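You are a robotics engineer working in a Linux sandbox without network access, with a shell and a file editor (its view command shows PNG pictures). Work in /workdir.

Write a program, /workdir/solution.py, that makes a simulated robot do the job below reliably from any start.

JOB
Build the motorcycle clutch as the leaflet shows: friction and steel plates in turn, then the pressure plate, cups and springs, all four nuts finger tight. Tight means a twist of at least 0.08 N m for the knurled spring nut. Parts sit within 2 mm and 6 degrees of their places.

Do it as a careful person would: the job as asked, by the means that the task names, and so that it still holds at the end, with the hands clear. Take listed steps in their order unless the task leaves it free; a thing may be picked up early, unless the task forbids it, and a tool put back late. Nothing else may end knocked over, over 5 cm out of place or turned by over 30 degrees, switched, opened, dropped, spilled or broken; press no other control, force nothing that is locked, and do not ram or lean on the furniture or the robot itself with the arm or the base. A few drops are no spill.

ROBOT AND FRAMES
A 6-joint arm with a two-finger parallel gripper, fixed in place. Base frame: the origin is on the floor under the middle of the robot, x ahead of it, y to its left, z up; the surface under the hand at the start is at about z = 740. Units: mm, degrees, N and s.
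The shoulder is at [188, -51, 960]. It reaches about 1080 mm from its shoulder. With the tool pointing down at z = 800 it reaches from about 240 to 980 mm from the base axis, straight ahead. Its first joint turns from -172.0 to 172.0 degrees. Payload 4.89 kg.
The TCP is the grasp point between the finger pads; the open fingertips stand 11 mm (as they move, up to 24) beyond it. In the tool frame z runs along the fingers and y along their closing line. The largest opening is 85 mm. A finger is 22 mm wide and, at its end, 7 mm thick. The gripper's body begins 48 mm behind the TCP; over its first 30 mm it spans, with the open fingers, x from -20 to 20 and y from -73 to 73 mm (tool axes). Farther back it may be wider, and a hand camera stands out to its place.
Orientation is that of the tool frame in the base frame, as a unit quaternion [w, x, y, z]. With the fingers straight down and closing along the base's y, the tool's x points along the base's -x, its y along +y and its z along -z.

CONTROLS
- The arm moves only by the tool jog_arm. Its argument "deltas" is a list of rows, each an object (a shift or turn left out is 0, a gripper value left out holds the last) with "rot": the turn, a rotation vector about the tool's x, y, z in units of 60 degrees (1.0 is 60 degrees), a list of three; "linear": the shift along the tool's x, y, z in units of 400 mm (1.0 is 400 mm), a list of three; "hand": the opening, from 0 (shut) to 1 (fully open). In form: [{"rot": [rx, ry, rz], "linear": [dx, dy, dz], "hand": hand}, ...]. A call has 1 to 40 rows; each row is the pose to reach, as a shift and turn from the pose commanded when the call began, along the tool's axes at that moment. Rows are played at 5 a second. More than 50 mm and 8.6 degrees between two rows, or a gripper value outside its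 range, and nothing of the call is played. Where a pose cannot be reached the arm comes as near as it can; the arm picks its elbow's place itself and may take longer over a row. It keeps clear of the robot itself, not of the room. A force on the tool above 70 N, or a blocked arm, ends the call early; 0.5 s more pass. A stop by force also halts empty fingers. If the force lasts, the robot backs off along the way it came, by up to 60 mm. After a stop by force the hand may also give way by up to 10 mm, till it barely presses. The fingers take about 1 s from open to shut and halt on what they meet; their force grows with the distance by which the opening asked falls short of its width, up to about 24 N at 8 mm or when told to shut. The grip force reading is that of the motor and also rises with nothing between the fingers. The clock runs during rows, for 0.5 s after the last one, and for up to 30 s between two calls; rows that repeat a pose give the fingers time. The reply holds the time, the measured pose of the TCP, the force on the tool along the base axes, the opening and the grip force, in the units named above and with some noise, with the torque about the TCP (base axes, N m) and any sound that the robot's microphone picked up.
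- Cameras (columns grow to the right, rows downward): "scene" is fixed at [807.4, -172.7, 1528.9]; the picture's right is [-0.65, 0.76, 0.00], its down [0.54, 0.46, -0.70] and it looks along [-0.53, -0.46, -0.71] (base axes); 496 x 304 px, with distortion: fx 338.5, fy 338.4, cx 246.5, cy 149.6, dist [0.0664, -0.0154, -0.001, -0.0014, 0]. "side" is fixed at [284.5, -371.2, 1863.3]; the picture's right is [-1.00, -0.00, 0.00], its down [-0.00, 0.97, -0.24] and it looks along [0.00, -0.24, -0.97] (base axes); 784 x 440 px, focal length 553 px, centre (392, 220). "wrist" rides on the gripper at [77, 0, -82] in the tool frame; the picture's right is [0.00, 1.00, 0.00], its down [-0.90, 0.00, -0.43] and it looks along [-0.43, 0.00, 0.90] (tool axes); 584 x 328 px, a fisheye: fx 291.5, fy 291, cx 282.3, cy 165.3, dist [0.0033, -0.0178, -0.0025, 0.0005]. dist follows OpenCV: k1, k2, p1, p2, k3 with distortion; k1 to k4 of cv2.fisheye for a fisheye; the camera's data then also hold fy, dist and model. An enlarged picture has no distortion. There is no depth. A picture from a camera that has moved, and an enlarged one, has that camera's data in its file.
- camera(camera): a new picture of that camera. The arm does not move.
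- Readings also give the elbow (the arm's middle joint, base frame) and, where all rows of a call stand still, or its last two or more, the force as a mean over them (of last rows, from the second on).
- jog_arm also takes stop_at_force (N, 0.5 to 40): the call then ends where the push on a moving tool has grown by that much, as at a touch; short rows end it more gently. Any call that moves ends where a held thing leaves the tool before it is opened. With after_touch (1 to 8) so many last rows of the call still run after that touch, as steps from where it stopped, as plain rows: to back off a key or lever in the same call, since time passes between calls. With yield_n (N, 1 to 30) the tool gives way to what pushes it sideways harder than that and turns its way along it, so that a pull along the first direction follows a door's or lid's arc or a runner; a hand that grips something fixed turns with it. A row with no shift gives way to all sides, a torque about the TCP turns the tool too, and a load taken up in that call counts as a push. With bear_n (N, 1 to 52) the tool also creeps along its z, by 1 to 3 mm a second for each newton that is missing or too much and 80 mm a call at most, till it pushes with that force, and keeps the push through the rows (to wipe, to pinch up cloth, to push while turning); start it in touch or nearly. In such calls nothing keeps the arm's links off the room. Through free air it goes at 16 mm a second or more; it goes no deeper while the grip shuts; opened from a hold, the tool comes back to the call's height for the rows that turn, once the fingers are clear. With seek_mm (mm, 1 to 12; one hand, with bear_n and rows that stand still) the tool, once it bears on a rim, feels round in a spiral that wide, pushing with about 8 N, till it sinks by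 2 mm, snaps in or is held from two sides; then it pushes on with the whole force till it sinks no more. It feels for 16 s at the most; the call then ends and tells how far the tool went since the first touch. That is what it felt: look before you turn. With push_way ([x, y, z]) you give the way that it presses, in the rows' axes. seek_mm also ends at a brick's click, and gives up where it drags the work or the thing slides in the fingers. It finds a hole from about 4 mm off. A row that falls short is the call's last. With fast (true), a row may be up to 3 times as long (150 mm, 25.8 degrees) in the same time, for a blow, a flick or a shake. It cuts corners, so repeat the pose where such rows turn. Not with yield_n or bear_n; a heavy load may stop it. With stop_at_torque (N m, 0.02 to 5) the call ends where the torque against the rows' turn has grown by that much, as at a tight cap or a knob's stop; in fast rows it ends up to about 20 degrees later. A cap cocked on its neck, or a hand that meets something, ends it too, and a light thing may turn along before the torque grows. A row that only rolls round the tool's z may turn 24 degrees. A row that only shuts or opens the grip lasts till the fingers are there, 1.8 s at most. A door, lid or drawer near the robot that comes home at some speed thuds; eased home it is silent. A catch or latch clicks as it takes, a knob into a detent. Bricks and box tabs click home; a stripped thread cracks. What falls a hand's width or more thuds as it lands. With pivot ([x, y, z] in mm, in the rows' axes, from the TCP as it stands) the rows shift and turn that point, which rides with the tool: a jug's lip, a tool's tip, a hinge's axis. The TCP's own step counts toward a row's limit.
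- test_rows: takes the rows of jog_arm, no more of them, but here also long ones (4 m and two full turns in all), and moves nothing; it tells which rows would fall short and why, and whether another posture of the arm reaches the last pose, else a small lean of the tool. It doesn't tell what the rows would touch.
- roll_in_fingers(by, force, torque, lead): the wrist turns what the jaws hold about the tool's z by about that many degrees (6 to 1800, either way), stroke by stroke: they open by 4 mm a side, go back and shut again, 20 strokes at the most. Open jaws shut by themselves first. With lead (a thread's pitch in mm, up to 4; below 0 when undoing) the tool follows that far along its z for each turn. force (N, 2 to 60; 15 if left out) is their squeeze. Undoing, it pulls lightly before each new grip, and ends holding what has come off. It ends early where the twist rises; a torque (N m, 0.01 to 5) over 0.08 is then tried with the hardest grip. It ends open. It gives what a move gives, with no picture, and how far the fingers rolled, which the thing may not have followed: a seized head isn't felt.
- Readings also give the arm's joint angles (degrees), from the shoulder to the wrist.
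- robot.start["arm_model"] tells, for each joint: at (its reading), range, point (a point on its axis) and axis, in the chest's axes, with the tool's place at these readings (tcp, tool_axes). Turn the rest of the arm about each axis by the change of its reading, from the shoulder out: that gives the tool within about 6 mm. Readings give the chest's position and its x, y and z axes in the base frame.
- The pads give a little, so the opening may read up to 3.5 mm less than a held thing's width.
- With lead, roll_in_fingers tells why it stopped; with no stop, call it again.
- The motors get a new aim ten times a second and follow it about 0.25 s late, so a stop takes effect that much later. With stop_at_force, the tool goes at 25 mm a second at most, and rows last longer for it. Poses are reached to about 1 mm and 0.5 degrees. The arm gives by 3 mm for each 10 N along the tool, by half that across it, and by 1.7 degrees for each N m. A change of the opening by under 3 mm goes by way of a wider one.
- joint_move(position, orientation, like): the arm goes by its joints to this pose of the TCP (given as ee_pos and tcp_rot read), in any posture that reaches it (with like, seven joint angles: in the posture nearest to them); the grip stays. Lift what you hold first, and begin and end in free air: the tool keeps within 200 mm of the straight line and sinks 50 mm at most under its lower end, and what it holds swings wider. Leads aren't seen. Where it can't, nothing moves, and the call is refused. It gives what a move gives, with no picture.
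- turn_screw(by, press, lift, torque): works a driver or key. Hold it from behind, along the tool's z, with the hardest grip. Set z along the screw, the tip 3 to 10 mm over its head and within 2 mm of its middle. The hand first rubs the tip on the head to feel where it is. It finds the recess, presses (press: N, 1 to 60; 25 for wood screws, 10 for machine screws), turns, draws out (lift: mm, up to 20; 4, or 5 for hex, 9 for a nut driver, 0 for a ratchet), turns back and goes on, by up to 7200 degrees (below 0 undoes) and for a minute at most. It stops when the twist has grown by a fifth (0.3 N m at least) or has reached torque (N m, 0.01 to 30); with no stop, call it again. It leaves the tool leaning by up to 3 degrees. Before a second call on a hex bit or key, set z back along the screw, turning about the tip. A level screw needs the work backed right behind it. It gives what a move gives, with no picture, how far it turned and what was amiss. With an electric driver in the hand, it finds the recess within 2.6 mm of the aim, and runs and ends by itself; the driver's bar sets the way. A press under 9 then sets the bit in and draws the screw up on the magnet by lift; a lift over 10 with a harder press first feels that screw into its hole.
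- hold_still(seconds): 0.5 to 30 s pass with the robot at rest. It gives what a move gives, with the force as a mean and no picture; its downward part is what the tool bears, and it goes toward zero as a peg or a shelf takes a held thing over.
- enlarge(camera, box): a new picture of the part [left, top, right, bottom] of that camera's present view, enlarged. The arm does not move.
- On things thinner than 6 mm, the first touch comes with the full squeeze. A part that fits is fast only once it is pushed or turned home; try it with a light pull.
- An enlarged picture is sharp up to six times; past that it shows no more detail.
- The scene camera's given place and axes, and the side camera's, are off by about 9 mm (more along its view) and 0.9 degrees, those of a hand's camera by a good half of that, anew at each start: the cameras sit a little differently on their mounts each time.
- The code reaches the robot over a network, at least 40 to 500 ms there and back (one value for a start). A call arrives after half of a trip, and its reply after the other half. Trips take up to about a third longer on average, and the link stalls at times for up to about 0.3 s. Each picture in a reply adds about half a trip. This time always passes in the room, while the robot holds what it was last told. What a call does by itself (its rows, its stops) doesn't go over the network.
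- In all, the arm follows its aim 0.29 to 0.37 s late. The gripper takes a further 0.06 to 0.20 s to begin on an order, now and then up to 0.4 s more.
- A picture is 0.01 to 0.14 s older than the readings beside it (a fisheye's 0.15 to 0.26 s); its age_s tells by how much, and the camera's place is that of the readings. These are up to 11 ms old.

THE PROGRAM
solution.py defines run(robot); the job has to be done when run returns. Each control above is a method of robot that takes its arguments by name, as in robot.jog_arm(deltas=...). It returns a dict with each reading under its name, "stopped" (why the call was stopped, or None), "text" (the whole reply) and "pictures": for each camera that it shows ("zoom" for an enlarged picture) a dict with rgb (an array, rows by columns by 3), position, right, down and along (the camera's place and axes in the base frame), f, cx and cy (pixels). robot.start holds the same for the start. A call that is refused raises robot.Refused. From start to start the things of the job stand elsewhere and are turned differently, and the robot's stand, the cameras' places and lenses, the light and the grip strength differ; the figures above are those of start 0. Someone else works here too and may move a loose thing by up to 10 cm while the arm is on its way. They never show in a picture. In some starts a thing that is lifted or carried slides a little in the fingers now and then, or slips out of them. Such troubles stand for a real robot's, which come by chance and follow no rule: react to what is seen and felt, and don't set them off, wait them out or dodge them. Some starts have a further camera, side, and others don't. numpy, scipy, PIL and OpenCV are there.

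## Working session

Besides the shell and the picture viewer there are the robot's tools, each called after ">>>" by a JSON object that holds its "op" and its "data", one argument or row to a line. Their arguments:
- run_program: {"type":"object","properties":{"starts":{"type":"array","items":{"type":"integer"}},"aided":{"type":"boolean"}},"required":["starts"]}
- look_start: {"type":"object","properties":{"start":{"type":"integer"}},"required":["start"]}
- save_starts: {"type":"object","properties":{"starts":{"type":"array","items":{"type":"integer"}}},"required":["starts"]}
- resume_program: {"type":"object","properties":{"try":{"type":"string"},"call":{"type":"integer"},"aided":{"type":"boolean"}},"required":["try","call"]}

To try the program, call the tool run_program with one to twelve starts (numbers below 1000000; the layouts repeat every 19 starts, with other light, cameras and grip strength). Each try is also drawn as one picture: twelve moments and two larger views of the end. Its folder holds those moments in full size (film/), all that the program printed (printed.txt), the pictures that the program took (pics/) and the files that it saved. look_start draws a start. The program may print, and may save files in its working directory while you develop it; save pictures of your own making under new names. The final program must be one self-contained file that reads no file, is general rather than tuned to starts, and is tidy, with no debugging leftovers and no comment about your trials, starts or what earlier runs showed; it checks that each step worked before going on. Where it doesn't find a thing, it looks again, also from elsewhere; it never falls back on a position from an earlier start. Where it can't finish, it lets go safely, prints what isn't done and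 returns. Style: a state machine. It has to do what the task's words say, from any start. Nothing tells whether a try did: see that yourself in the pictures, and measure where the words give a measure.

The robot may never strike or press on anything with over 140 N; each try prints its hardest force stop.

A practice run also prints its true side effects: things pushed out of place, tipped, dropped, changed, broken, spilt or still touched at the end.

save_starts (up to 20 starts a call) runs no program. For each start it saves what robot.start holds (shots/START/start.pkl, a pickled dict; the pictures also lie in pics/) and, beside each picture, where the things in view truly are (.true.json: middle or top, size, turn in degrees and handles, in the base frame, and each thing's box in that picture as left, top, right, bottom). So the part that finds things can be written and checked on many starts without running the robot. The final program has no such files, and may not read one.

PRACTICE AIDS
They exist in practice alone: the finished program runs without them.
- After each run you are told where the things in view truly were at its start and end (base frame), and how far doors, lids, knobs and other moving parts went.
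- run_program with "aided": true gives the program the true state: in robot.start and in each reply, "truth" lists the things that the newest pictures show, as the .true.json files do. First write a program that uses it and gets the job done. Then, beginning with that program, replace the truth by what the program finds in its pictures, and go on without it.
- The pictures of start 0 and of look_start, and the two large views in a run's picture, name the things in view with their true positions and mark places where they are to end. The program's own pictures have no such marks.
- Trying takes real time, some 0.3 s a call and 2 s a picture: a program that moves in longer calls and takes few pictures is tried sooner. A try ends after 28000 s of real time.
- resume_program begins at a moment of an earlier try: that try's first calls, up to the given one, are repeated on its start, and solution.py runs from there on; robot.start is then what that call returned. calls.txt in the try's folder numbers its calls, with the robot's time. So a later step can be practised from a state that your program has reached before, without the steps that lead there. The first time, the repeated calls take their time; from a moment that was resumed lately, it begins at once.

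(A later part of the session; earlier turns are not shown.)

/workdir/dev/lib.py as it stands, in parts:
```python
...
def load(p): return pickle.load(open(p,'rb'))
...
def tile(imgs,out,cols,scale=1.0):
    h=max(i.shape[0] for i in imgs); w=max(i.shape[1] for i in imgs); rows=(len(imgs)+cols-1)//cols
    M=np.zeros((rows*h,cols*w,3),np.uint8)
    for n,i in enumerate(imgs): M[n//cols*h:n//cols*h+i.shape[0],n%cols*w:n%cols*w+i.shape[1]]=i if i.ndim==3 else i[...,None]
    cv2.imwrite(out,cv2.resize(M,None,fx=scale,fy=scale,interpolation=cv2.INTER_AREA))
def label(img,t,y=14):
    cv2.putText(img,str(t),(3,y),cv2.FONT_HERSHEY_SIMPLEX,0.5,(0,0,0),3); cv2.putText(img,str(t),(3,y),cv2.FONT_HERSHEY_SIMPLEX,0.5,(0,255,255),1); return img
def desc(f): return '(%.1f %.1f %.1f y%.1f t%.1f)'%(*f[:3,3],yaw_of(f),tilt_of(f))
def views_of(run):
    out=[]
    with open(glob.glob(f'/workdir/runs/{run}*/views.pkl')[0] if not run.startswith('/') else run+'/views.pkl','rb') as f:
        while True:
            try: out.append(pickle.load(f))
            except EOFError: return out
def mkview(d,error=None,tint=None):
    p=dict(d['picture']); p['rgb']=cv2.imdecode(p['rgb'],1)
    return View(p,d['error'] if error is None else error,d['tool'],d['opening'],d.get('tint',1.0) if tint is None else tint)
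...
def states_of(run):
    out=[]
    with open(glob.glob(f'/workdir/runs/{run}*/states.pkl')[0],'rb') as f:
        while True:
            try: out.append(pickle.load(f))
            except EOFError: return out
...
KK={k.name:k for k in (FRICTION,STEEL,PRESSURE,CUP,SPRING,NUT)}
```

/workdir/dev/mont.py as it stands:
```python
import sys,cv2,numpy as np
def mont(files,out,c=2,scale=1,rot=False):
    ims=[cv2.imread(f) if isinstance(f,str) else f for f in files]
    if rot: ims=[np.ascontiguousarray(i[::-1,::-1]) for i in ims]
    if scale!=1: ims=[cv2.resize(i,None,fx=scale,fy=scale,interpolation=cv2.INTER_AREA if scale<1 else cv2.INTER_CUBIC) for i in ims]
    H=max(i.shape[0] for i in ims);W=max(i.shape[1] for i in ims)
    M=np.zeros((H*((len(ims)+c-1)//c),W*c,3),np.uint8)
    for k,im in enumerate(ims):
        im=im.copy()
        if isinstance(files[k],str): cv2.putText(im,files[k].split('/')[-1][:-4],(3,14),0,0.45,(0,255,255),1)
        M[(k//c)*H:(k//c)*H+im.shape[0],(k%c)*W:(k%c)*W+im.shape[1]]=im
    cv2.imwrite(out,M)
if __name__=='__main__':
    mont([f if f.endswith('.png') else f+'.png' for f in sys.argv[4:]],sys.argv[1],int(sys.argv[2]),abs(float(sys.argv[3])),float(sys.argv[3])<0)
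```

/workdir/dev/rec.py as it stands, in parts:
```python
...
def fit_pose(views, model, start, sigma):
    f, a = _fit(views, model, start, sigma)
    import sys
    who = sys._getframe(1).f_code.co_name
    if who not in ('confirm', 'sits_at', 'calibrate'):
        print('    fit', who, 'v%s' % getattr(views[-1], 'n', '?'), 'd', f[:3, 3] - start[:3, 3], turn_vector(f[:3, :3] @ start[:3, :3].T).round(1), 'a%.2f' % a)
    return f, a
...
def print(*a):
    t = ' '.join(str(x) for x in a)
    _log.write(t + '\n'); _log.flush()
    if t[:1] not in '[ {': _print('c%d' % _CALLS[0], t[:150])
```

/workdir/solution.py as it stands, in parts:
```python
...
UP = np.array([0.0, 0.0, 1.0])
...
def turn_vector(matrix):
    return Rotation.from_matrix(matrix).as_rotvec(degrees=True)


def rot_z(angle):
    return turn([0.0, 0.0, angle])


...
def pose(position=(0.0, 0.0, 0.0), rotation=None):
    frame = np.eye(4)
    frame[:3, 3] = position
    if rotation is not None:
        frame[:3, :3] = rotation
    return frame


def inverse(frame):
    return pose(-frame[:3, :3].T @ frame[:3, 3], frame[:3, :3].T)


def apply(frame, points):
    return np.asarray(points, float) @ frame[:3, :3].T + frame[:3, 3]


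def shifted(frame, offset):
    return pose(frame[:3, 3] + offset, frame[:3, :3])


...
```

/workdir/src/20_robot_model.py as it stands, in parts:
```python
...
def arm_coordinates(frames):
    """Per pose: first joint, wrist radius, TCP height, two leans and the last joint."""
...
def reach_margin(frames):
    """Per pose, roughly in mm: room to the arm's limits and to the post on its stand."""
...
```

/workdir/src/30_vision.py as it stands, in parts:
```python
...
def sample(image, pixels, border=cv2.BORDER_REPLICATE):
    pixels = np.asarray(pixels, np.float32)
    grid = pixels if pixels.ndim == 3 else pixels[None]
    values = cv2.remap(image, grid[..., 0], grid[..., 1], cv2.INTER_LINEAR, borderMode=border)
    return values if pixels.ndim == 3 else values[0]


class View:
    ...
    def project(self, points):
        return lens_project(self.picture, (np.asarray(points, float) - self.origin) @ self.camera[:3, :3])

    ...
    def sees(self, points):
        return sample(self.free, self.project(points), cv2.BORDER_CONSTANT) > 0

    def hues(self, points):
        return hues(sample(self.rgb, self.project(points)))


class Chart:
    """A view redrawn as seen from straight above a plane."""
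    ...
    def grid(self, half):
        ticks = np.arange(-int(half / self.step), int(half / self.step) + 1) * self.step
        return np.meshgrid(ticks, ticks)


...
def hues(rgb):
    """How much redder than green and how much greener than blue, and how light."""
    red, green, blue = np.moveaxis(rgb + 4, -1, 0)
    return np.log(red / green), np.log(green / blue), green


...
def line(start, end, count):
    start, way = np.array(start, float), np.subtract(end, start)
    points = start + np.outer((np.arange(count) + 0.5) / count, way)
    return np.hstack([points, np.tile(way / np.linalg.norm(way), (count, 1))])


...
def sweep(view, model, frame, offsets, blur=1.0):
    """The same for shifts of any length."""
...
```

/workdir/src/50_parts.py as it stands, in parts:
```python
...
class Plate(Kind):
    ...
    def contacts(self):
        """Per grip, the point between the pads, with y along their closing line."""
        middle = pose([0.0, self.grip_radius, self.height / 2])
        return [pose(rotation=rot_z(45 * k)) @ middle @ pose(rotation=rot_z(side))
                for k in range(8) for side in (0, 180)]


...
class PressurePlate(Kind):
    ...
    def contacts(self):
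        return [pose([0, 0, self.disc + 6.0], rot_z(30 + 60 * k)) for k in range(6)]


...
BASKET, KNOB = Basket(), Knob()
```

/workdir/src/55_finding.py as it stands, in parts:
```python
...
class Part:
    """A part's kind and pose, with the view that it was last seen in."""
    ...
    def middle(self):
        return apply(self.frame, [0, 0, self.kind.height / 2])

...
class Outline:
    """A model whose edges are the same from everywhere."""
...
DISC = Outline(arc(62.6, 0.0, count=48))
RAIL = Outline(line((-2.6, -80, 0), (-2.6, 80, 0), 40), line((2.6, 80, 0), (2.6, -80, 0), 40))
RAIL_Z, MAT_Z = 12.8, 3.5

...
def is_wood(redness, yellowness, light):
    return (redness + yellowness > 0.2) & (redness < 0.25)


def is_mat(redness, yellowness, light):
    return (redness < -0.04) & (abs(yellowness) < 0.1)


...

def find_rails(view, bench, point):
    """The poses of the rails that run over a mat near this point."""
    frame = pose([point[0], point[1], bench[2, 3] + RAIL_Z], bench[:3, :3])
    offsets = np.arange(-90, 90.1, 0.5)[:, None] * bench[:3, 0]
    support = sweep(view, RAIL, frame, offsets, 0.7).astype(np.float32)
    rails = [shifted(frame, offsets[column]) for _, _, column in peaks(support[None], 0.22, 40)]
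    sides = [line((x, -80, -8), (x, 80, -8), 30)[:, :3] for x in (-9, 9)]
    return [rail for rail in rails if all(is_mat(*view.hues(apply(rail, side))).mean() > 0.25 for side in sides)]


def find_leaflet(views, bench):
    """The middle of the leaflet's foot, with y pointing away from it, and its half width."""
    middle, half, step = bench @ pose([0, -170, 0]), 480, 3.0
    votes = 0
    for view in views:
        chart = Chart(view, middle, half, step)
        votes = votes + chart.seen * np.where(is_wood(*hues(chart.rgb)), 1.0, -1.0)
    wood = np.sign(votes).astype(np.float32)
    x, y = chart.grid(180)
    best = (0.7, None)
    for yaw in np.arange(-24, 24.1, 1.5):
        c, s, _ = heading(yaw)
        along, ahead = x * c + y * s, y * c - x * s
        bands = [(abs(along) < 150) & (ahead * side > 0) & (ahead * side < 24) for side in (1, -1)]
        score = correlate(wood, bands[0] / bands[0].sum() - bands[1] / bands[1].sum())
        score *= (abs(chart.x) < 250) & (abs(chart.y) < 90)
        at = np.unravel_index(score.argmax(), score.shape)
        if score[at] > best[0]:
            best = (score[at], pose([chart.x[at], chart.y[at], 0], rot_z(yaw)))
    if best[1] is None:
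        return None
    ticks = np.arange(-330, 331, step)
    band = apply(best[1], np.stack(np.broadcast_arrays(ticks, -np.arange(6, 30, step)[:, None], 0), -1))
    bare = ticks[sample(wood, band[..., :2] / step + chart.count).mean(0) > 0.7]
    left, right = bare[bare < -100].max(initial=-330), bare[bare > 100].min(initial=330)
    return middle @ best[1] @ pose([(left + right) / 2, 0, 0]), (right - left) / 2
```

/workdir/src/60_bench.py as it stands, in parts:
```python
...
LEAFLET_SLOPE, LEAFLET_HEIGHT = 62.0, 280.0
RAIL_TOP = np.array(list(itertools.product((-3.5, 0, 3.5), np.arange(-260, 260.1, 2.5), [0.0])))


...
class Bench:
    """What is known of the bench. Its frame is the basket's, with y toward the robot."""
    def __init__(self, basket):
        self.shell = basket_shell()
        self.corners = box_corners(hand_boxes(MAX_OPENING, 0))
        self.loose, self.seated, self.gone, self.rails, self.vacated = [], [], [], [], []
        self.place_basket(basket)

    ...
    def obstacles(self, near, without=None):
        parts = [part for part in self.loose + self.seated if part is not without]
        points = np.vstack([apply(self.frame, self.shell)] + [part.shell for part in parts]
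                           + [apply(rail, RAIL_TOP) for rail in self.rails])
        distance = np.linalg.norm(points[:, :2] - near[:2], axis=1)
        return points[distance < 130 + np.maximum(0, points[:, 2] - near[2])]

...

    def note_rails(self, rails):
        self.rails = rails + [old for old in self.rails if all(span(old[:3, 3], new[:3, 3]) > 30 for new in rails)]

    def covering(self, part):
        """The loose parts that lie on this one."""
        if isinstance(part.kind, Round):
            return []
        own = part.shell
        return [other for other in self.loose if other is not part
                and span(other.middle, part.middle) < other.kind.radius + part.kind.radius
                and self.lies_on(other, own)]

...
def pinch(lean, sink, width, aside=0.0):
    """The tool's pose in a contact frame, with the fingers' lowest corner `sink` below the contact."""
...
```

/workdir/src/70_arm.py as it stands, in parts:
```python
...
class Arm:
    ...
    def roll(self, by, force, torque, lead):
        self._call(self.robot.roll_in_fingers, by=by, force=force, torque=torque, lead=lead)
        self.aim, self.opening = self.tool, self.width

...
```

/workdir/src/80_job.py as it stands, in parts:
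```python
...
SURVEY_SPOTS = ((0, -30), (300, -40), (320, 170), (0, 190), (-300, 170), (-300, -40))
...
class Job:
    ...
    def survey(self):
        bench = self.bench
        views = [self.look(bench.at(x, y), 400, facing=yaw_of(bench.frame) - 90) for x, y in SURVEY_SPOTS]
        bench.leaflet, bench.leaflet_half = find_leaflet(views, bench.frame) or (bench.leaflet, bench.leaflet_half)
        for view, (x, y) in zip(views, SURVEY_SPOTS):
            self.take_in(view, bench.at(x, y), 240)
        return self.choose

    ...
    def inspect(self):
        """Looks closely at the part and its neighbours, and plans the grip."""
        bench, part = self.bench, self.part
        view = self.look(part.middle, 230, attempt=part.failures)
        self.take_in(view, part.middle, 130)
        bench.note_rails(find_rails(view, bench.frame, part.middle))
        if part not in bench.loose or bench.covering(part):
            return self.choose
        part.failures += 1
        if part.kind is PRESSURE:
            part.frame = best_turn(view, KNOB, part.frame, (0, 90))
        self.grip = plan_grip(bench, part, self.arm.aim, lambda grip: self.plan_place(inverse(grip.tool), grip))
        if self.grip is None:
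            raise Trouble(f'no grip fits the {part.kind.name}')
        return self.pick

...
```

View /workdir/v/a.png

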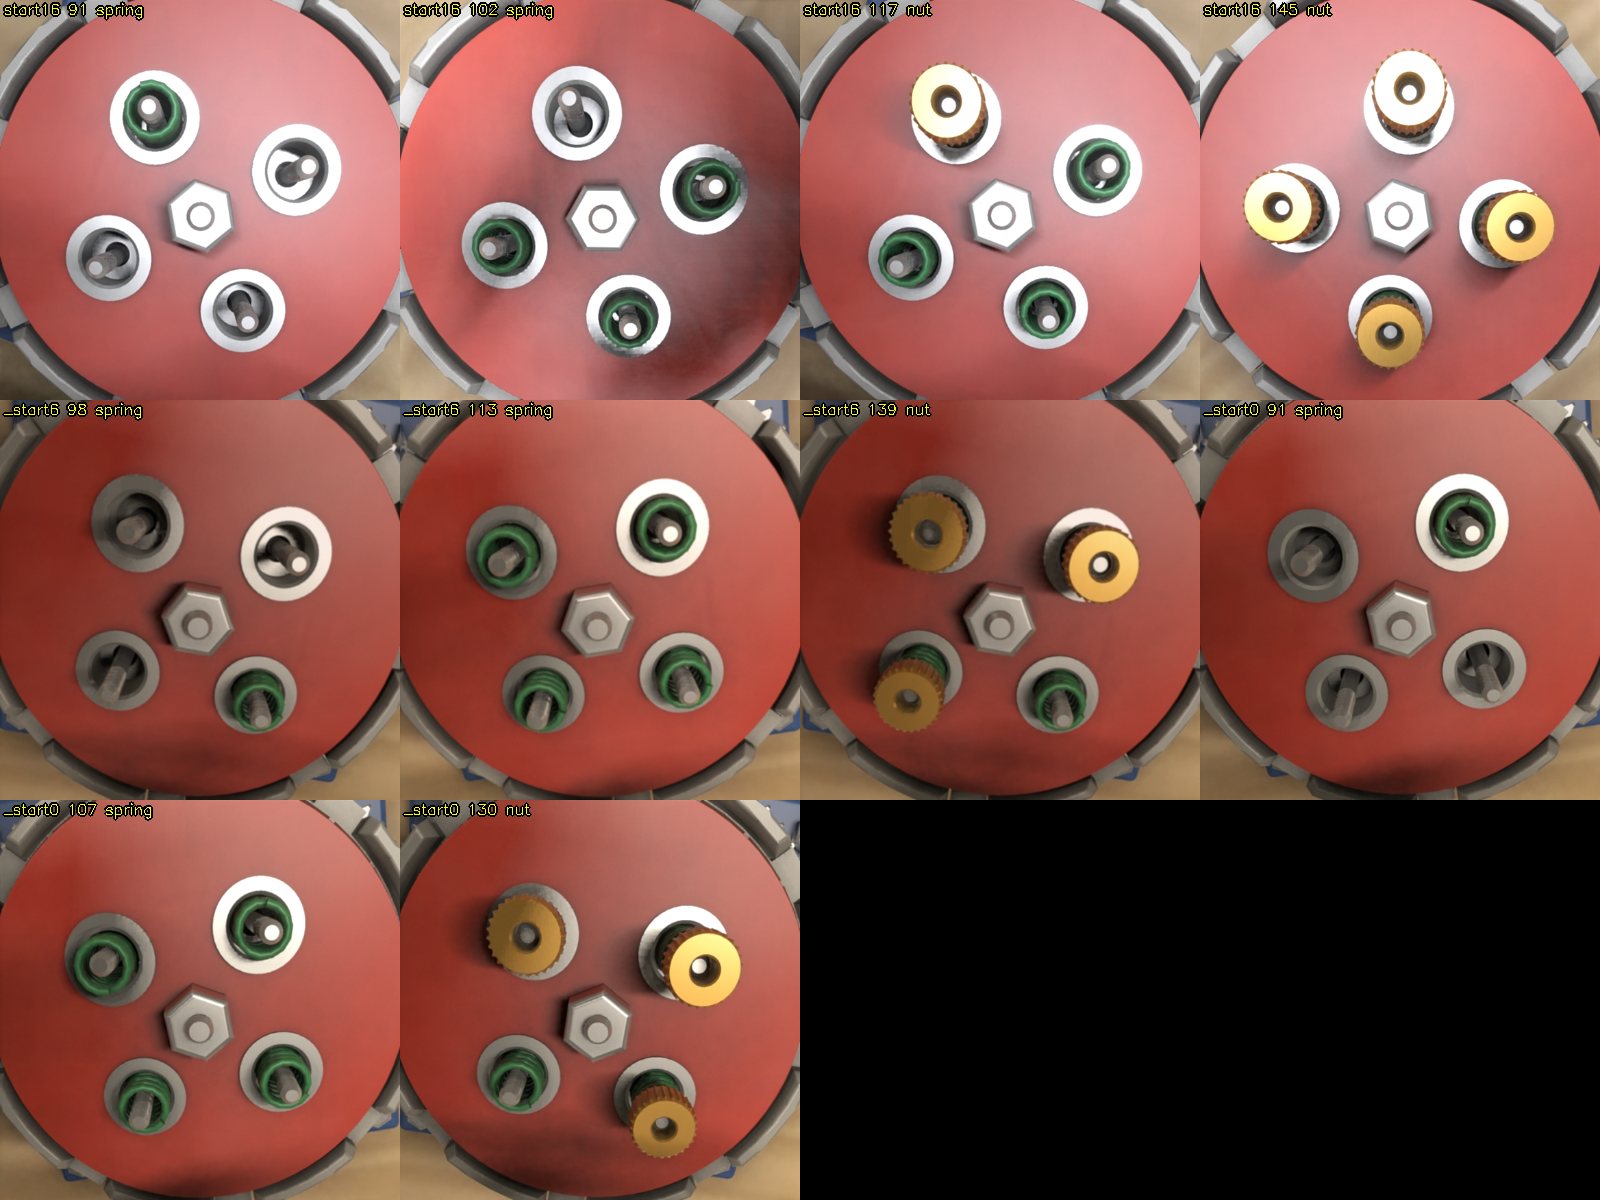

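```bash
cd /workdir/dev; cat > t17.py <<'EOF'
from lib import *
import time
def tp(d):
    p=Part(KK[d['kind']],d['frame']); return p
def thaw(S):
    B=Bench(S['bench']['frame']); vars(B).update(S['bench']); B.loose=[tp(d) for d in S['loose']]; B.seated=[tp(d) for d in S['seated']]; B.rails=S['rails']; B.vacated=S['vacated']; return B
if __name__=='__main__':
    S=states_of('014_start0')
    s=[s for s in S if s['name']=='inspect'][-3]; B=thaw(s['S'])
    print(desc(B.frame),[(p.kind.name,p.middle.round(),desc(inverse(B.frame)@p.frame)) for p in B.loose])
    s0=[s for s in S if s['name']=='choose'][0]; print([desc(inverse(B.frame)@d['frame']) for d in s0['S']['loose'] if d['kind']=='nut'])
    p=B.loose[0]
    for lean in (-48,-35,-20,-10,0,10,20,35,48):
        F=np.array([p.frame@c@pinch(lean,3.5,18.4) for c in p.kind.contacts()])
        print(lean,reach_margin(F).max().round(),np.minimum(reach_margin(F),reach_margin([shifted(f,45*UP) for f in F])).max().round(),arm_coordinates(F[reach_margin(F).argmax()]).round())
    print(pickle.load(open('/workdir/shots/0/start.pkl','rb'))['arm_model'])
EOF
python3 t17.py 2>&1 | cut -c1-1500
```

```text
(204.7 -739.9 740.0 y1.0 t0.0) [('nut', array([ -27., -482.,  746.]), '(-227.6 261.9 0.0 y-1.0 t0.0)')]
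['(78.6 172.1 0.1 y-1.0 t0.0)', '(-229.2 263.1 0.1 y-1.0 t0.0)', '(35.8 238.4 -0.1 y-1.0 t0.0)', '(22.9 203.4 -0.0 y-1.0 t0.0)']
-48 68.0 52.0 [[-94. 474. 770.   4. -48.  84.]]
-35 35.0 25.0 [[-99. 505. 771.  -4. -35.  97.]]
-20 0.0 -0.0 [[-106.  486.  772.    0.  -20.   89.]]
-10 -18.0 -18.0 [[-111.  477.  771.    1.  -10.   84.]]
0 -38.0 -38.0 [[-116.  471.  770.    0.    0. -116.]]
10 -18.0 -18.0 [[-111.  477.  771.    1.  -10.  -96.]]
20 0.0 -0.0 [[-106.  486.  772.    0.  -20.  -91.]]
35 35.0 25.0 [[-99. 505. 771.  -4. -35. -83.]]
48 68.0 52.0 [[-94. 474. 770.   4. -48. -96.]]
{'at': [-111.9, 9.29, 0.0, 94.28, 103.58, 90.02, -111.9], 'range': [[-170.0, 170.0], [-95.0, 112.0], [0.0, 0.0], [2.0, 164.0], [-66.0, 273.0], [-170.0, 170.0], [-175.0, 175.0]], 'point': [[60.0, 0.0, 0.0], [188.0, -51.5, 0.0], [188.0, -51.5, 0.0], [40.9, -66.2, 419.4], [-101.2, -419.8, 327.5], [16.6, -467.2, 327.5], [-20.7, -560.0, 227.5]], 'axis': [[0.0, 0.0, 1.0], [0.9278, -0.373, 0.0], [0.0, 0.0, 0.0], [0.9278, -0.373, 0.0], [-0.9278, 0.373, 0.0], [0.373, 0.9278, -0.0003], [-0.0005, -0.0001, -1.0]], 'slides': [False, False, False, False, False, False, False], 'tcp': [-20.8, -560.0, 85.5], 'tool_axes': [[-1.0, 0.0, 0.0005], [0.0, 1.0, -0.0001], [-0.0005, -0.0001, -1.0]]}
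```

View /workdir/runs/014_start0/film.png

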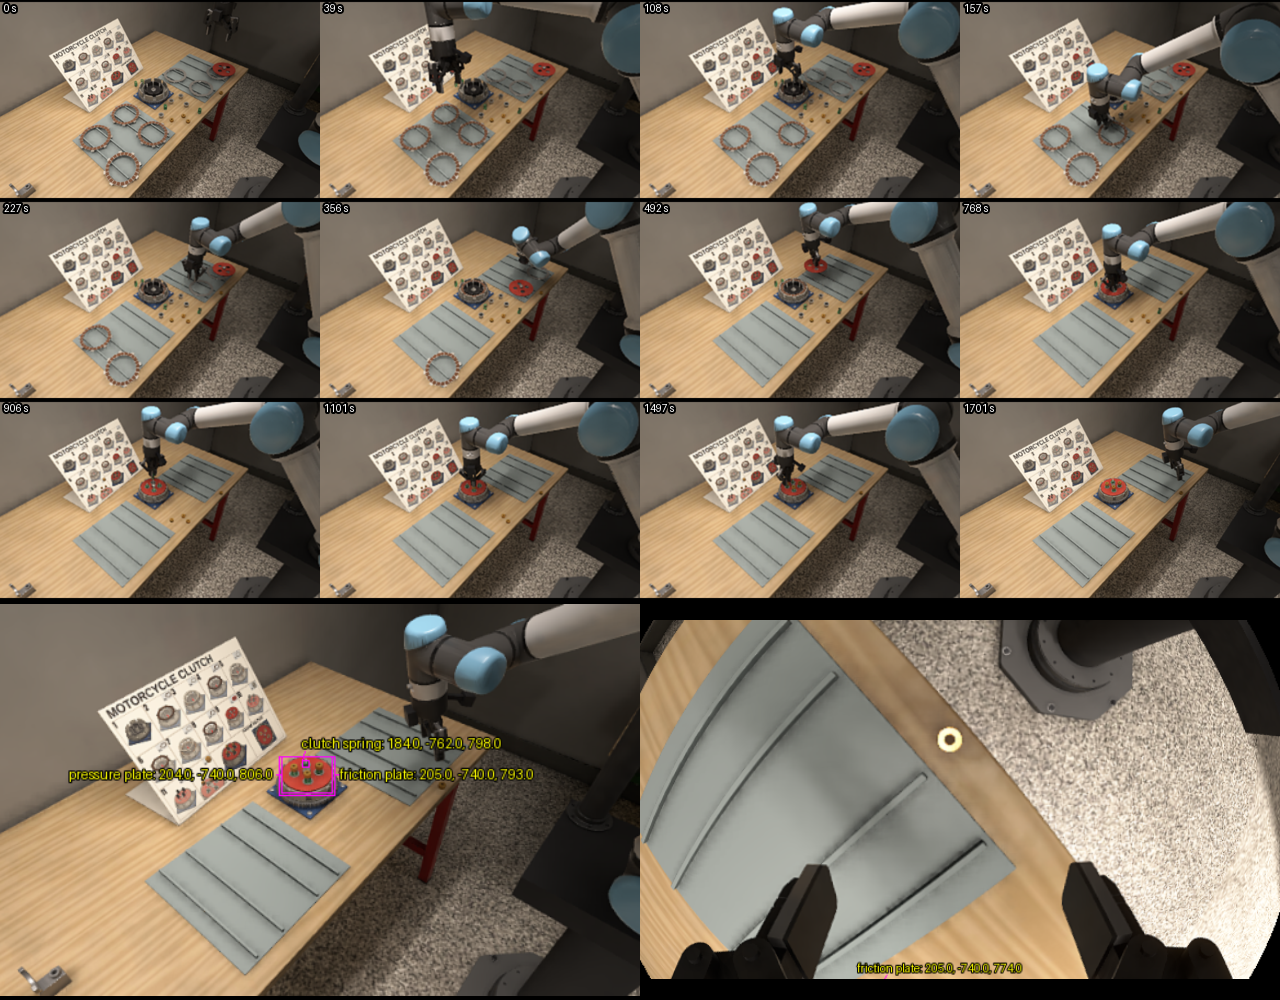

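```bash
cd /workdir/dev; cat > t18.py <<'EOF'
from lib import *
ims=[]
for run in ('014_start0','014_start16','014_start5'):
    D=[d for d in views_of(run) if d['tag']=='survey']; F=D[0]['state']['bench']['frame']
    for k in (1,2,4,5):
        v=mkview(D[k]); c=Chart(v,F@pose([300 if k<3 else -300,80,RAIL_Z]),230,1.0)
        ims.append(label(np.ascontiguousarray((c.rgb*c.seen[...,None]).clip(0,255).astype(np.uint8)[:,:,::-1]),run[4:]+' %d'%k))
tile(ims,'/workdir/v/a.png',4,0.9)
EOF
python3 t18.py
```

```text
(no output)
```

View /workdir/v/a.png

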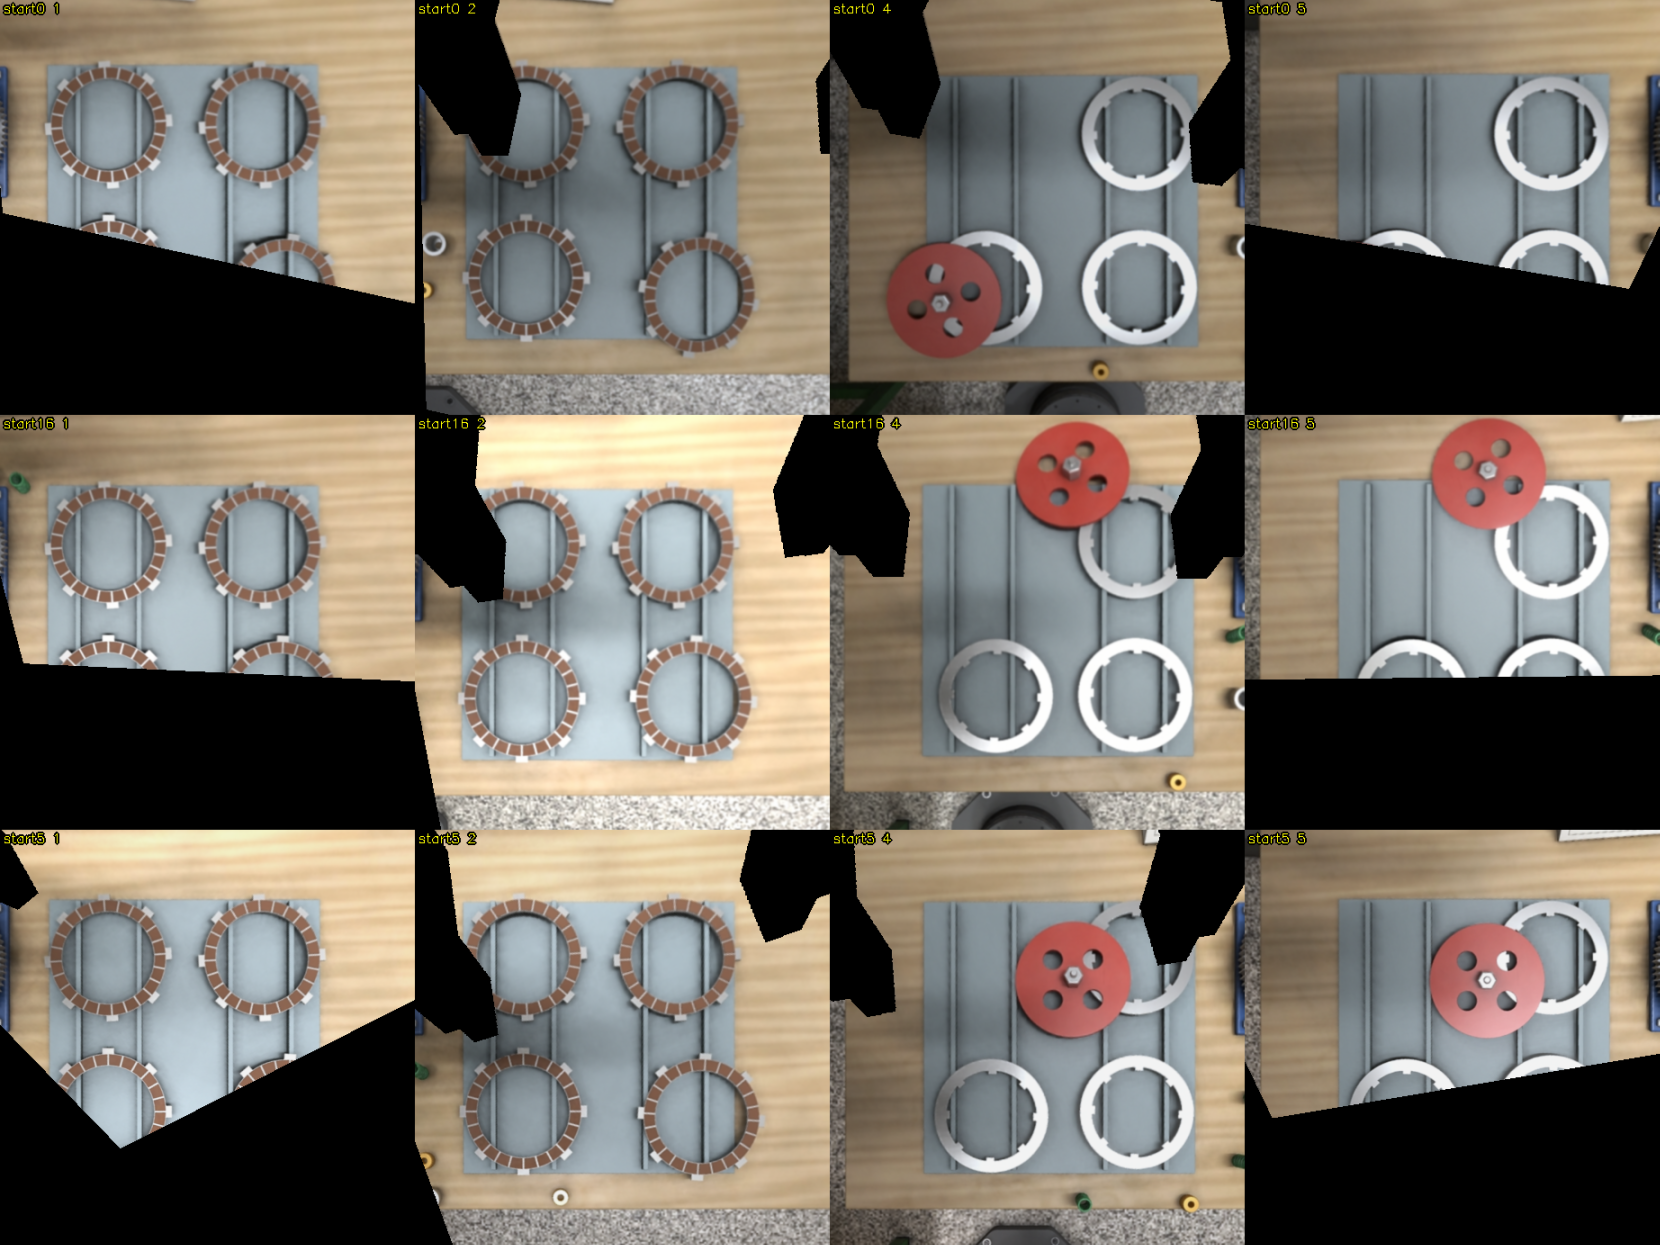

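```bash
cd /workdir && python3 - <<'EOF'
import re
p='src/55_finding.py'; s=open(p).read()
a=s.index('def find_rails'); b=s.index('def find_leaflet')
s=s[:a]+'''def colour_votes(views, middle, half, step, test):
    """A chart of how many more views show a colour there than do not; and the chart's grid."""
    charts = [Chart(view, middle, half, step) for view in views]
    return sum(chart.seen * np.where(test(*hues(chart.rgb)), 1.0, -1.0) for chart in charts), charts[0]


def find_rails(views, bench):
    """Points on top of the rails that run from end to end of the mats."""
    votes, chart = colour_votes(views, bench @ pose(MAT_Z * UP), 600, 2.0, is_mat)
    mats = cv2.morphologyEx((votes > 0).astype(np.uint8), cv2.MORPH_OPEN, np.ones((3, 3)))
    mats = cv2.morphologyEx(mats, cv2.MORPH_CLOSE, np.ones((13, 13)))
    points = [np.zeros((0, 3))]
    for left, top, width, height, area in cv2.connectedComponentsWithStats(mats)[2][1:]:
        if area * chart.step ** 2 < 25000:
            continue
        x, y = chart.x[0, left:left + width], chart.y[top:top + height, 0]
        rail = Outline(*(line((side, y[0], RAIL_Z), (side, y[-1], RAIL_Z), 55) for side in (-2.6, 2.6)))
        across = np.arange(x[0] + 12, x[-1] - 12, 0.5)
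        offsets = across[:, None] * bench[:3, 0]
        support = sum(sweep(view, rail, bench, offsets, 0.7) for view in views)
        seen = sum(view.sees(apply(bench, rail.outline[:, :3]) + offsets[:, None]).mean(1) for view in views)
        for _, _, column in peaks((support / (seen + 0.1))[None].astype(np.float32), 0.12, 50):
            top_face = itertools.product(across[column] + np.array([-3.5, 0, 3.5]), y, [RAIL_Z])
            points.append(apply(bench, list(top_face)))
    return np.vstack(points)


'''+s[b:]
s=s.replace('''    votes = 0
    for view in views:
        chart = Chart(view, middle, half, step)
        votes = votes + chart.seen * np.where(is_wood(*hues(chart.rgb)), 1.0, -1.0)
''','''    votes, chart = colour_votes(views, middle, half, step, is_wood)
''')
s=s.replace("RAIL = Outline(line((-2.6, -80, 0), (-2.6, 80, 0), 40), line((2.6, 80, 0), (2.6, -80, 0), 40))\n","")
open(p,'w').write(s)
p='src/60_bench.py'; s=open(p).read()
s=s.replace("RAIL_TOP = np.array(list(itertools.product((-3.5, 0, 3.5), np.arange(-260, 260.1, 2.5), [0.0])))\n","")
s=s.replace("self.loose, self.seated, self.gone, self.rails, self.vacated = [], [], [], [], []","self.loose, self.seated, self.gone, self.vacated = [], [], [], []\n        self.rails = np.zeros((0, 3))")
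s=s.replace('''        points = np.vstack([apply(self.frame, self.shell)] + [part.shell for part in parts]
                           + [apply(rail, RAIL_TOP) for rail in self.rails])''','''        points = np.vstack([apply(self.frame, self.shell), self.rails] + [part.shell for part in parts])''')
a=s.index('    def note_rails'); b=s.index('    def covering')
s=s[:a]+s[b:]
open(p,'w').write(s)
p='src/80_job.py'; s=open(p).read()
s=s.replace("        bench.note_rails(find_rails(view, bench.frame, part.middle))\n","")
s=s.replace("        for view, (x, y) in zip(views, SURVEY_SPOTS):","        bench.rails = find_rails(views, bench.frame)\n        for view, (x, y) in zip(views, SURVEY_SPOTS):")
open(p,'w').write(s)
EOF
cd dev; cat > t18.py <<'EOF'
from lib import *
import time
_p=peaks
def peaks(score,floor,sp):
    r=_p(score,0.03,sp)
    if score.shape[0]==1: print('     ',[round(x[0],2) for x in r])
    return [x for x in r if x[0]>floor]
import lib; lib.peaks=peaks
for run in sys.argv[1:]:
    D=[d for d in views_of(run) if d['tag']=='survey']; F=D[0]['state']['bench']['frame']
    t=time.time(); P=apply(inverse(F),find_rails([mkview(d) for d in D],F)).round(1)
    xs=np.unique(P[:,0])[1::3]
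    print(run,'%.1fs'%(time.time()-t),xs,[(P[P[:,0]==x,1].min(),P[P[:,0]==x,1].max()) for x in xs[::4]])
EOF
python3 t18.py 011_start13 011_start16 011_start5 014_start0 014_start6 014_start5 | sed 's/np.float64//g'
```

```text
      [0.48, 0.48, 0.31, 0.27]
      [0.53, 0.52, 0.5, 0.46]
011_start13 0.7s [-394.  -321.5 -224.  -156.   155.5  223.5  325.5  393.5] [((-74.0), (230.0)), ((-74.0), (232.0))]
      [0.66, 0.61, 0.49, 0.46]
      [0.52, 0.49, 0.49, 0.48]
011_start16 0.6s [-394.  -326.5 -224.5 -156.5  155.   223.   320.   387.5] [((-76.0), (230.0)), ((-74.0), (232.0))]
      [0.63, 0.57, 0.53, 0.26]
      [0.55, 0.54, 0.53, 0.47]
011_start5 0.6s [-393.5 -326.  -224.  -156.   156.   223.5  321.5  388.5] [((-74.0), (230.0)), ((-74.0), (230.0))]
      [0.53, 0.52, 0.5, 0.49]
      [0.57, 0.43, 0.42, 0.39]
014_start0 0.6s [-394.5 -327.  -224.5 -156.5  155.   223.   325.   392.5] [((-70.0), (236.0)), ((-78.0), (228.0))]
      [0.5, 0.49, 0.39, 0.38]
      [0.53, 0.53, 0.52, 0.51]
014_start6 0.6s [-388.5 -321.5 -224.  -156.   156.   224.   326.   389. ] [((-76.0), (230.0)), ((-74.0), (230.0))]
      [0.62, 0.57, 0.52, 0.25]
      [0.56, 0.55, 0.54, 0.48]
014_start5 0.8s [-393.5 -326.  -223.5 -156.   156.   224.   321.5  389. ] [((-74.0), (230.0)), ((-74.0), (230.0))]
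```

```bash
cd /workdir/dev; cat > t18.py <<'EOF'
from lib import *
import time
for run in sys.argv[1:]:
    D=[d for d in views_of(run) if d['tag']=='survey']; F=D[0]['state']['bench']['frame']
    views=[mkview(d) for d in D]
    x,y=np.meshgrid(np.arange(-430,430,0.5),np.arange(-70,230,3.0))
    P=apply(F,np.stack([x,y,0*x+RAIL_Z],-1))
    tot=0;cnt=0
    for v in views:
        px=v.project(P); L=np.log(sample(v.rgb,px).mean(2)+10); seen=(sample(v.free,px,cv2.BORDER_CONSTANT)>0)&is_mat(*hues(sample(v.rgb,px)))
        R=np.minimum(L-np.roll(L,8,1),L-np.roll(L,-8,1))
        tot=tot+(np.clip(R,-0.05,0.05)*seen).sum(0); cnt=cnt+seen.sum(0)
    S=(tot/(cnt+20)).astype(np.float32)
    S=cv2.GaussianBlur(S[None],(0,0),2)
    print(run,sorted((float(x[0,c]),round(s*1000)) for s,_,c in peaks(S,0.002,50)))
EOF
python3 t18.py 011_start13 011_start16 011_start5 014_start0 014_start6 014_start5 014_start13 | sed 's/np.float64//g'
```

```text
011_start13 [(-394.0, 25), (-326.0, 31), (-224.0, 33), (-156.5, 33), (-119.5, 14), (121.0, 6), (156.0, 39), (223.5, 39), (325.5, 35), (393.5, 38)]
011_start16 [(-394.5, 33), (-326.5, 37), (-224.5, 33), (-156.5, 33), (-121.5, 20), (120.0, 16), (155.5, 36), (223.0, 36), (325.5, 33), (393.0, 34)]
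011_start5 [(-393.5, 35), (-326.0, 37), (-224.0, 31), (-156.0, 35), (-120.5, 22), (65.0, 3), (120.0, 20), (156.0, 39), (223.5, 39), (326.0, 38), (393.5, 38)]
014_start0 [(-392.0, 19), (-324.0, 21), (-222.0, 4), (-154.0, 7), (-116.5, 17), (119.5, 11), (158.0, 12), (226.0, 10), (327.5, 8), (396.5, 8)]
014_start6 [(-394.0, 33), (-326.5, 34), (-224.0, 33), (-156.0, 34), (-121.0, 20), (120.5, 17), (156.5, 37), (224.0, 37), (326.5, 38), (394.5, 36), (423.5, 4)]
014_start5 [(-393.5, 35), (-326.0, 36), (-223.5, 31), (-156.0, 35), (-120.0, 23), (120.5, 19), (156.0, 38), (224.0, 39), (326.0, 38), (394.0, 38)]
014_start13 [(-394.0, 25), (-326.0, 33), (-224.0, 33), (-156.0, 33), (-119.5, 15), (121.5, 7), (156.0, 39), (224.0, 39), (326.0, 35), (394.0, 38)]
```

```bash
cd /workdir && python3 - <<'EOF'
p='src/55_finding.py'; s=open(p).read()
a=s.index('def find_rails'); b=s.index('def find_leaflet')
s=s[:a]+'''def ridges(views, grid, half_width):
    """Per column of a grid of points on a mat: how clearly it runs along a light ridge."""
    total = count = 0
    for view in views:
        pixels = view.project(grid)
        rgb = sample(view.rgb, pixels)
        light, seen = np.log(rgb.mean(2) + 10), is_mat(*hues(rgb)) * sample(view.free, pixels, cv2.BORDER_CONSTANT)
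        ridge = light - np.maximum(np.roll(light, half_width, 1), np.roll(light, -half_width, 1))
        total, count = total + (np.clip(ridge, -0.05, 0.05) * seen).sum(0), count + seen.sum(0)
    return cv2.GaussianBlur((total / (count + 20))[None].astype(np.float32), (0, 0), half_width / 4)


def find_rails(views, bench):
    """Points on top of the rails that run from end to end of the mats."""
    votes, chart = colour_votes(views, bench @ pose(MAT_Z * UP), 600, 2.0, is_mat)
    mats = cv2.morphologyEx((votes > 0).astype(np.uint8), cv2.MORPH_OPEN, np.ones((3, 3)))
    mats = cv2.morphologyEx(mats, cv2.MORPH_CLOSE, np.ones((13, 13)))
    points = [np.zeros((0, 3))]
    for left, top, width, height, area in cv2.connectedComponentsWithStats(mats)[2][1:]:
        if area * chart.step ** 2 < 25000:
            continue
        xs, ys = chart.x[0, left:left + width], chart.y[top:top + height, 0]
        x, y = np.meshgrid(np.arange(xs[0] + 12, xs[-1] - 12, 0.5) - xs.mean(), ys[2:-2] - ys.mean())
        grids = [apply(bench @ pose([xs.mean(), ys.mean(), RAIL_Z], rot_z(yaw)), np.stack([x, y, 0 * x], -1))
                 for yaw in np.arange(-5, 5.1, 0.5)]
        grid, ridge = max(((grid, ridges(views, grid, 8)) for grid in grids), key=lambda entry: entry[1].max())
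        points += [grid[:, np.clip(column + side, 0, x.shape[1] - 1)]
                   for _, _, column in peaks(ridge, 0.01, 50) for side in (-6, 0, 6)]
    return np.vstack(points)


'''+s[b:]
open(p,'w').write(s)
EOF
cd dev; cat > t18.py <<'EOF'
from lib import *
import time
for run in sys.argv[1:]:
    D=[d for d in views_of(run) if d['tag']=='survey']; F=D[0]['state']['bench']['frame']
    t=time.time(); P=apply(inverse(F),find_rails([mkview(d) for d in D],F)).round(1)
    cut=np.nonzero(np.diff(P[:,1])<-50)[0]+1; R=np.split(P,cut)[1::3]
    print(run,desc(F),'%.1fs'%(time.time()-t),sorted((float(r[0,0]),float(r[-1,0])) for r in R),R[0][[0,-1],1])
EOF
python3 t18.py 011_start13 011_start16 011_start5 014_start0 014_start6 014_start5 | sed 's/np.float64//g'
```

```text
011_start13 (597.7 -377.9 740.1 y45.0 t0.0) 2.2s [(-394.0, -394.0), (-326.0, -326.0), (-224.0, -224.0), (-156.0, -156.0), (156.0, 156.0), (223.5, 223.5), (325.5, 325.5), (393.5, 393.5)] [-70. 226.]
011_start16 (640.1 355.1 740.3 y89.7 t0.0) 2.2s [(-394.5, -394.5), (-326.5, -326.5), (-224.5, -224.5), (-156.5, -156.5), (156.8, 154.2), (224.3, 221.7), (326.3, 323.7), (394.3, 391.7)] [-72. 226.]
011_start5 (354.9 -740.0 740.1 y-0.0 t0.0) 2.2s [(-393.5, -393.5), (-326.0, -326.0), (-224.0, -224.0), (-156.0, -156.0), (156.0, 156.0), (223.5, 223.5), (326.0, 326.0), (393.5, 393.5)] [-70. 226.]
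014_start0 (204.7 -739.9 740.0 y1.0 t0.0) 2.2s [(-392.8, -390.2), (-325.3, -322.7), (-155.3, -152.7), (155.4, 160.6), (223.4, 228.6)] [-73.1 224.9]
014_start6 (154.7 -690.0 739.1 y-0.1 t0.0) 2.5s [(-394.0, -394.0), (-326.5, -326.5), (-224.0, -224.0), (-156.0, -156.0), (156.5, 156.5), (224.0, 224.0), (326.5, 326.5), (394.5, 394.5)] [-72. 226.]
014_start5 (354.9 -740.0 740.0 y0.0 t0.0) 3.4s [(-393.5, -393.5), (-326.0, -326.0), (-223.5, -223.5), (-156.0, -156.0), (156.0, 156.0), (224.0, 224.0), (326.0, 326.0), (394.0, 394.0)] [-70. 226.]
```

```bash
cd /workdir/dev; grep "sits" ../runs/014_start0/log.txt | head -9; python3 - <<'EOF'
from lib import *
D=views_of('014_start0'); F=[d for d in D if d['tag']=='survey'][0]['state']['bench']['frame']; err=D[10]['error']
print(err[:3,3],turn_vector(err[:3,:3]))
for d in [d for d in D if d['tag']=='calibrate']:
    v=mkview(d,err); f,a=fit_pose([v],BASKET,F,[3,3,3,0.8,0.8,1.5]); print(desc(f),a)
ims=[]
for d in [d for d in D if d['tag']=='survey']:
    v=mkview(d)
    if abs(apply(inverse(F),d['point'])[0])<100: continue
    sx=np.sign(apply(inverse(F),d['point'])[0])
    c=Chart(v,pose(F[:3,3])@pose([sx*275,60,RAIL_Z]),150,0.4)
    im=np.ascontiguousarray((c.rgb*c.seen[...,None]).clip(0,255).astype(np.uint8)[:,:,::-1])
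    for x in (156,224,326,394): 
        u=int((sx*x-sx*275)/0.4+c.count); cv2.line(im,(u,330),(u,400),(0,0,255),1)
    ims.append(im[150:600])
tile(ims,'/workdir/v/a.png',2)
EOF
```

```text
   sits friction plate (0.1 -0.3 -0.4 y-0.1 t0.2) a0.77 c1.00
   sits steel plate (0.3 -0.7 0.4 y0.5 t0.5) a0.62 c1.00
   sits friction plate (0.2 -0.4 -0.2 y-0.1 t0.3) a0.81 c1.00
   sits steel plate (0.6 -0.1 0.2 y0.9 t0.1) a0.70 c1.00
   sits friction plate (-0.2 0.0 -0.1 y0.2 t0.4) a0.90 c1.00
   sits steel plate (0.2 -1.0 0.4 y-0.3 t0.1) a0.93 c1.00
   sits friction plate (-0.3 0.2 0.2 y-0.1 t0.3) a0.90 c1.00
   sits pressure plate (0.4 -0.1 0.3 y0.4 t0.1) a0.93 c1.00
   sits cup (-0.6 -0.9 0.4 y0.0 t0.1) a0.81 c0.84
[-0.8  -0.98  8.72] [-0.23  0.47 -0.17]
(204.7 -740.0 740.1 y0.9 t0.2) 0.8924731182795699
(204.6 -739.8 739.9 y0.9 t0.3) 0.910828025477707
(204.8 -739.8 739.7 y0.9 t0.2) 0.927027027027027
(204.6 -739.8 740.2 y0.9 t0.4) 0.8838526912181303
(204.7 -739.8 739.8 y0.9 t0.1) 0.9043715846994536
```

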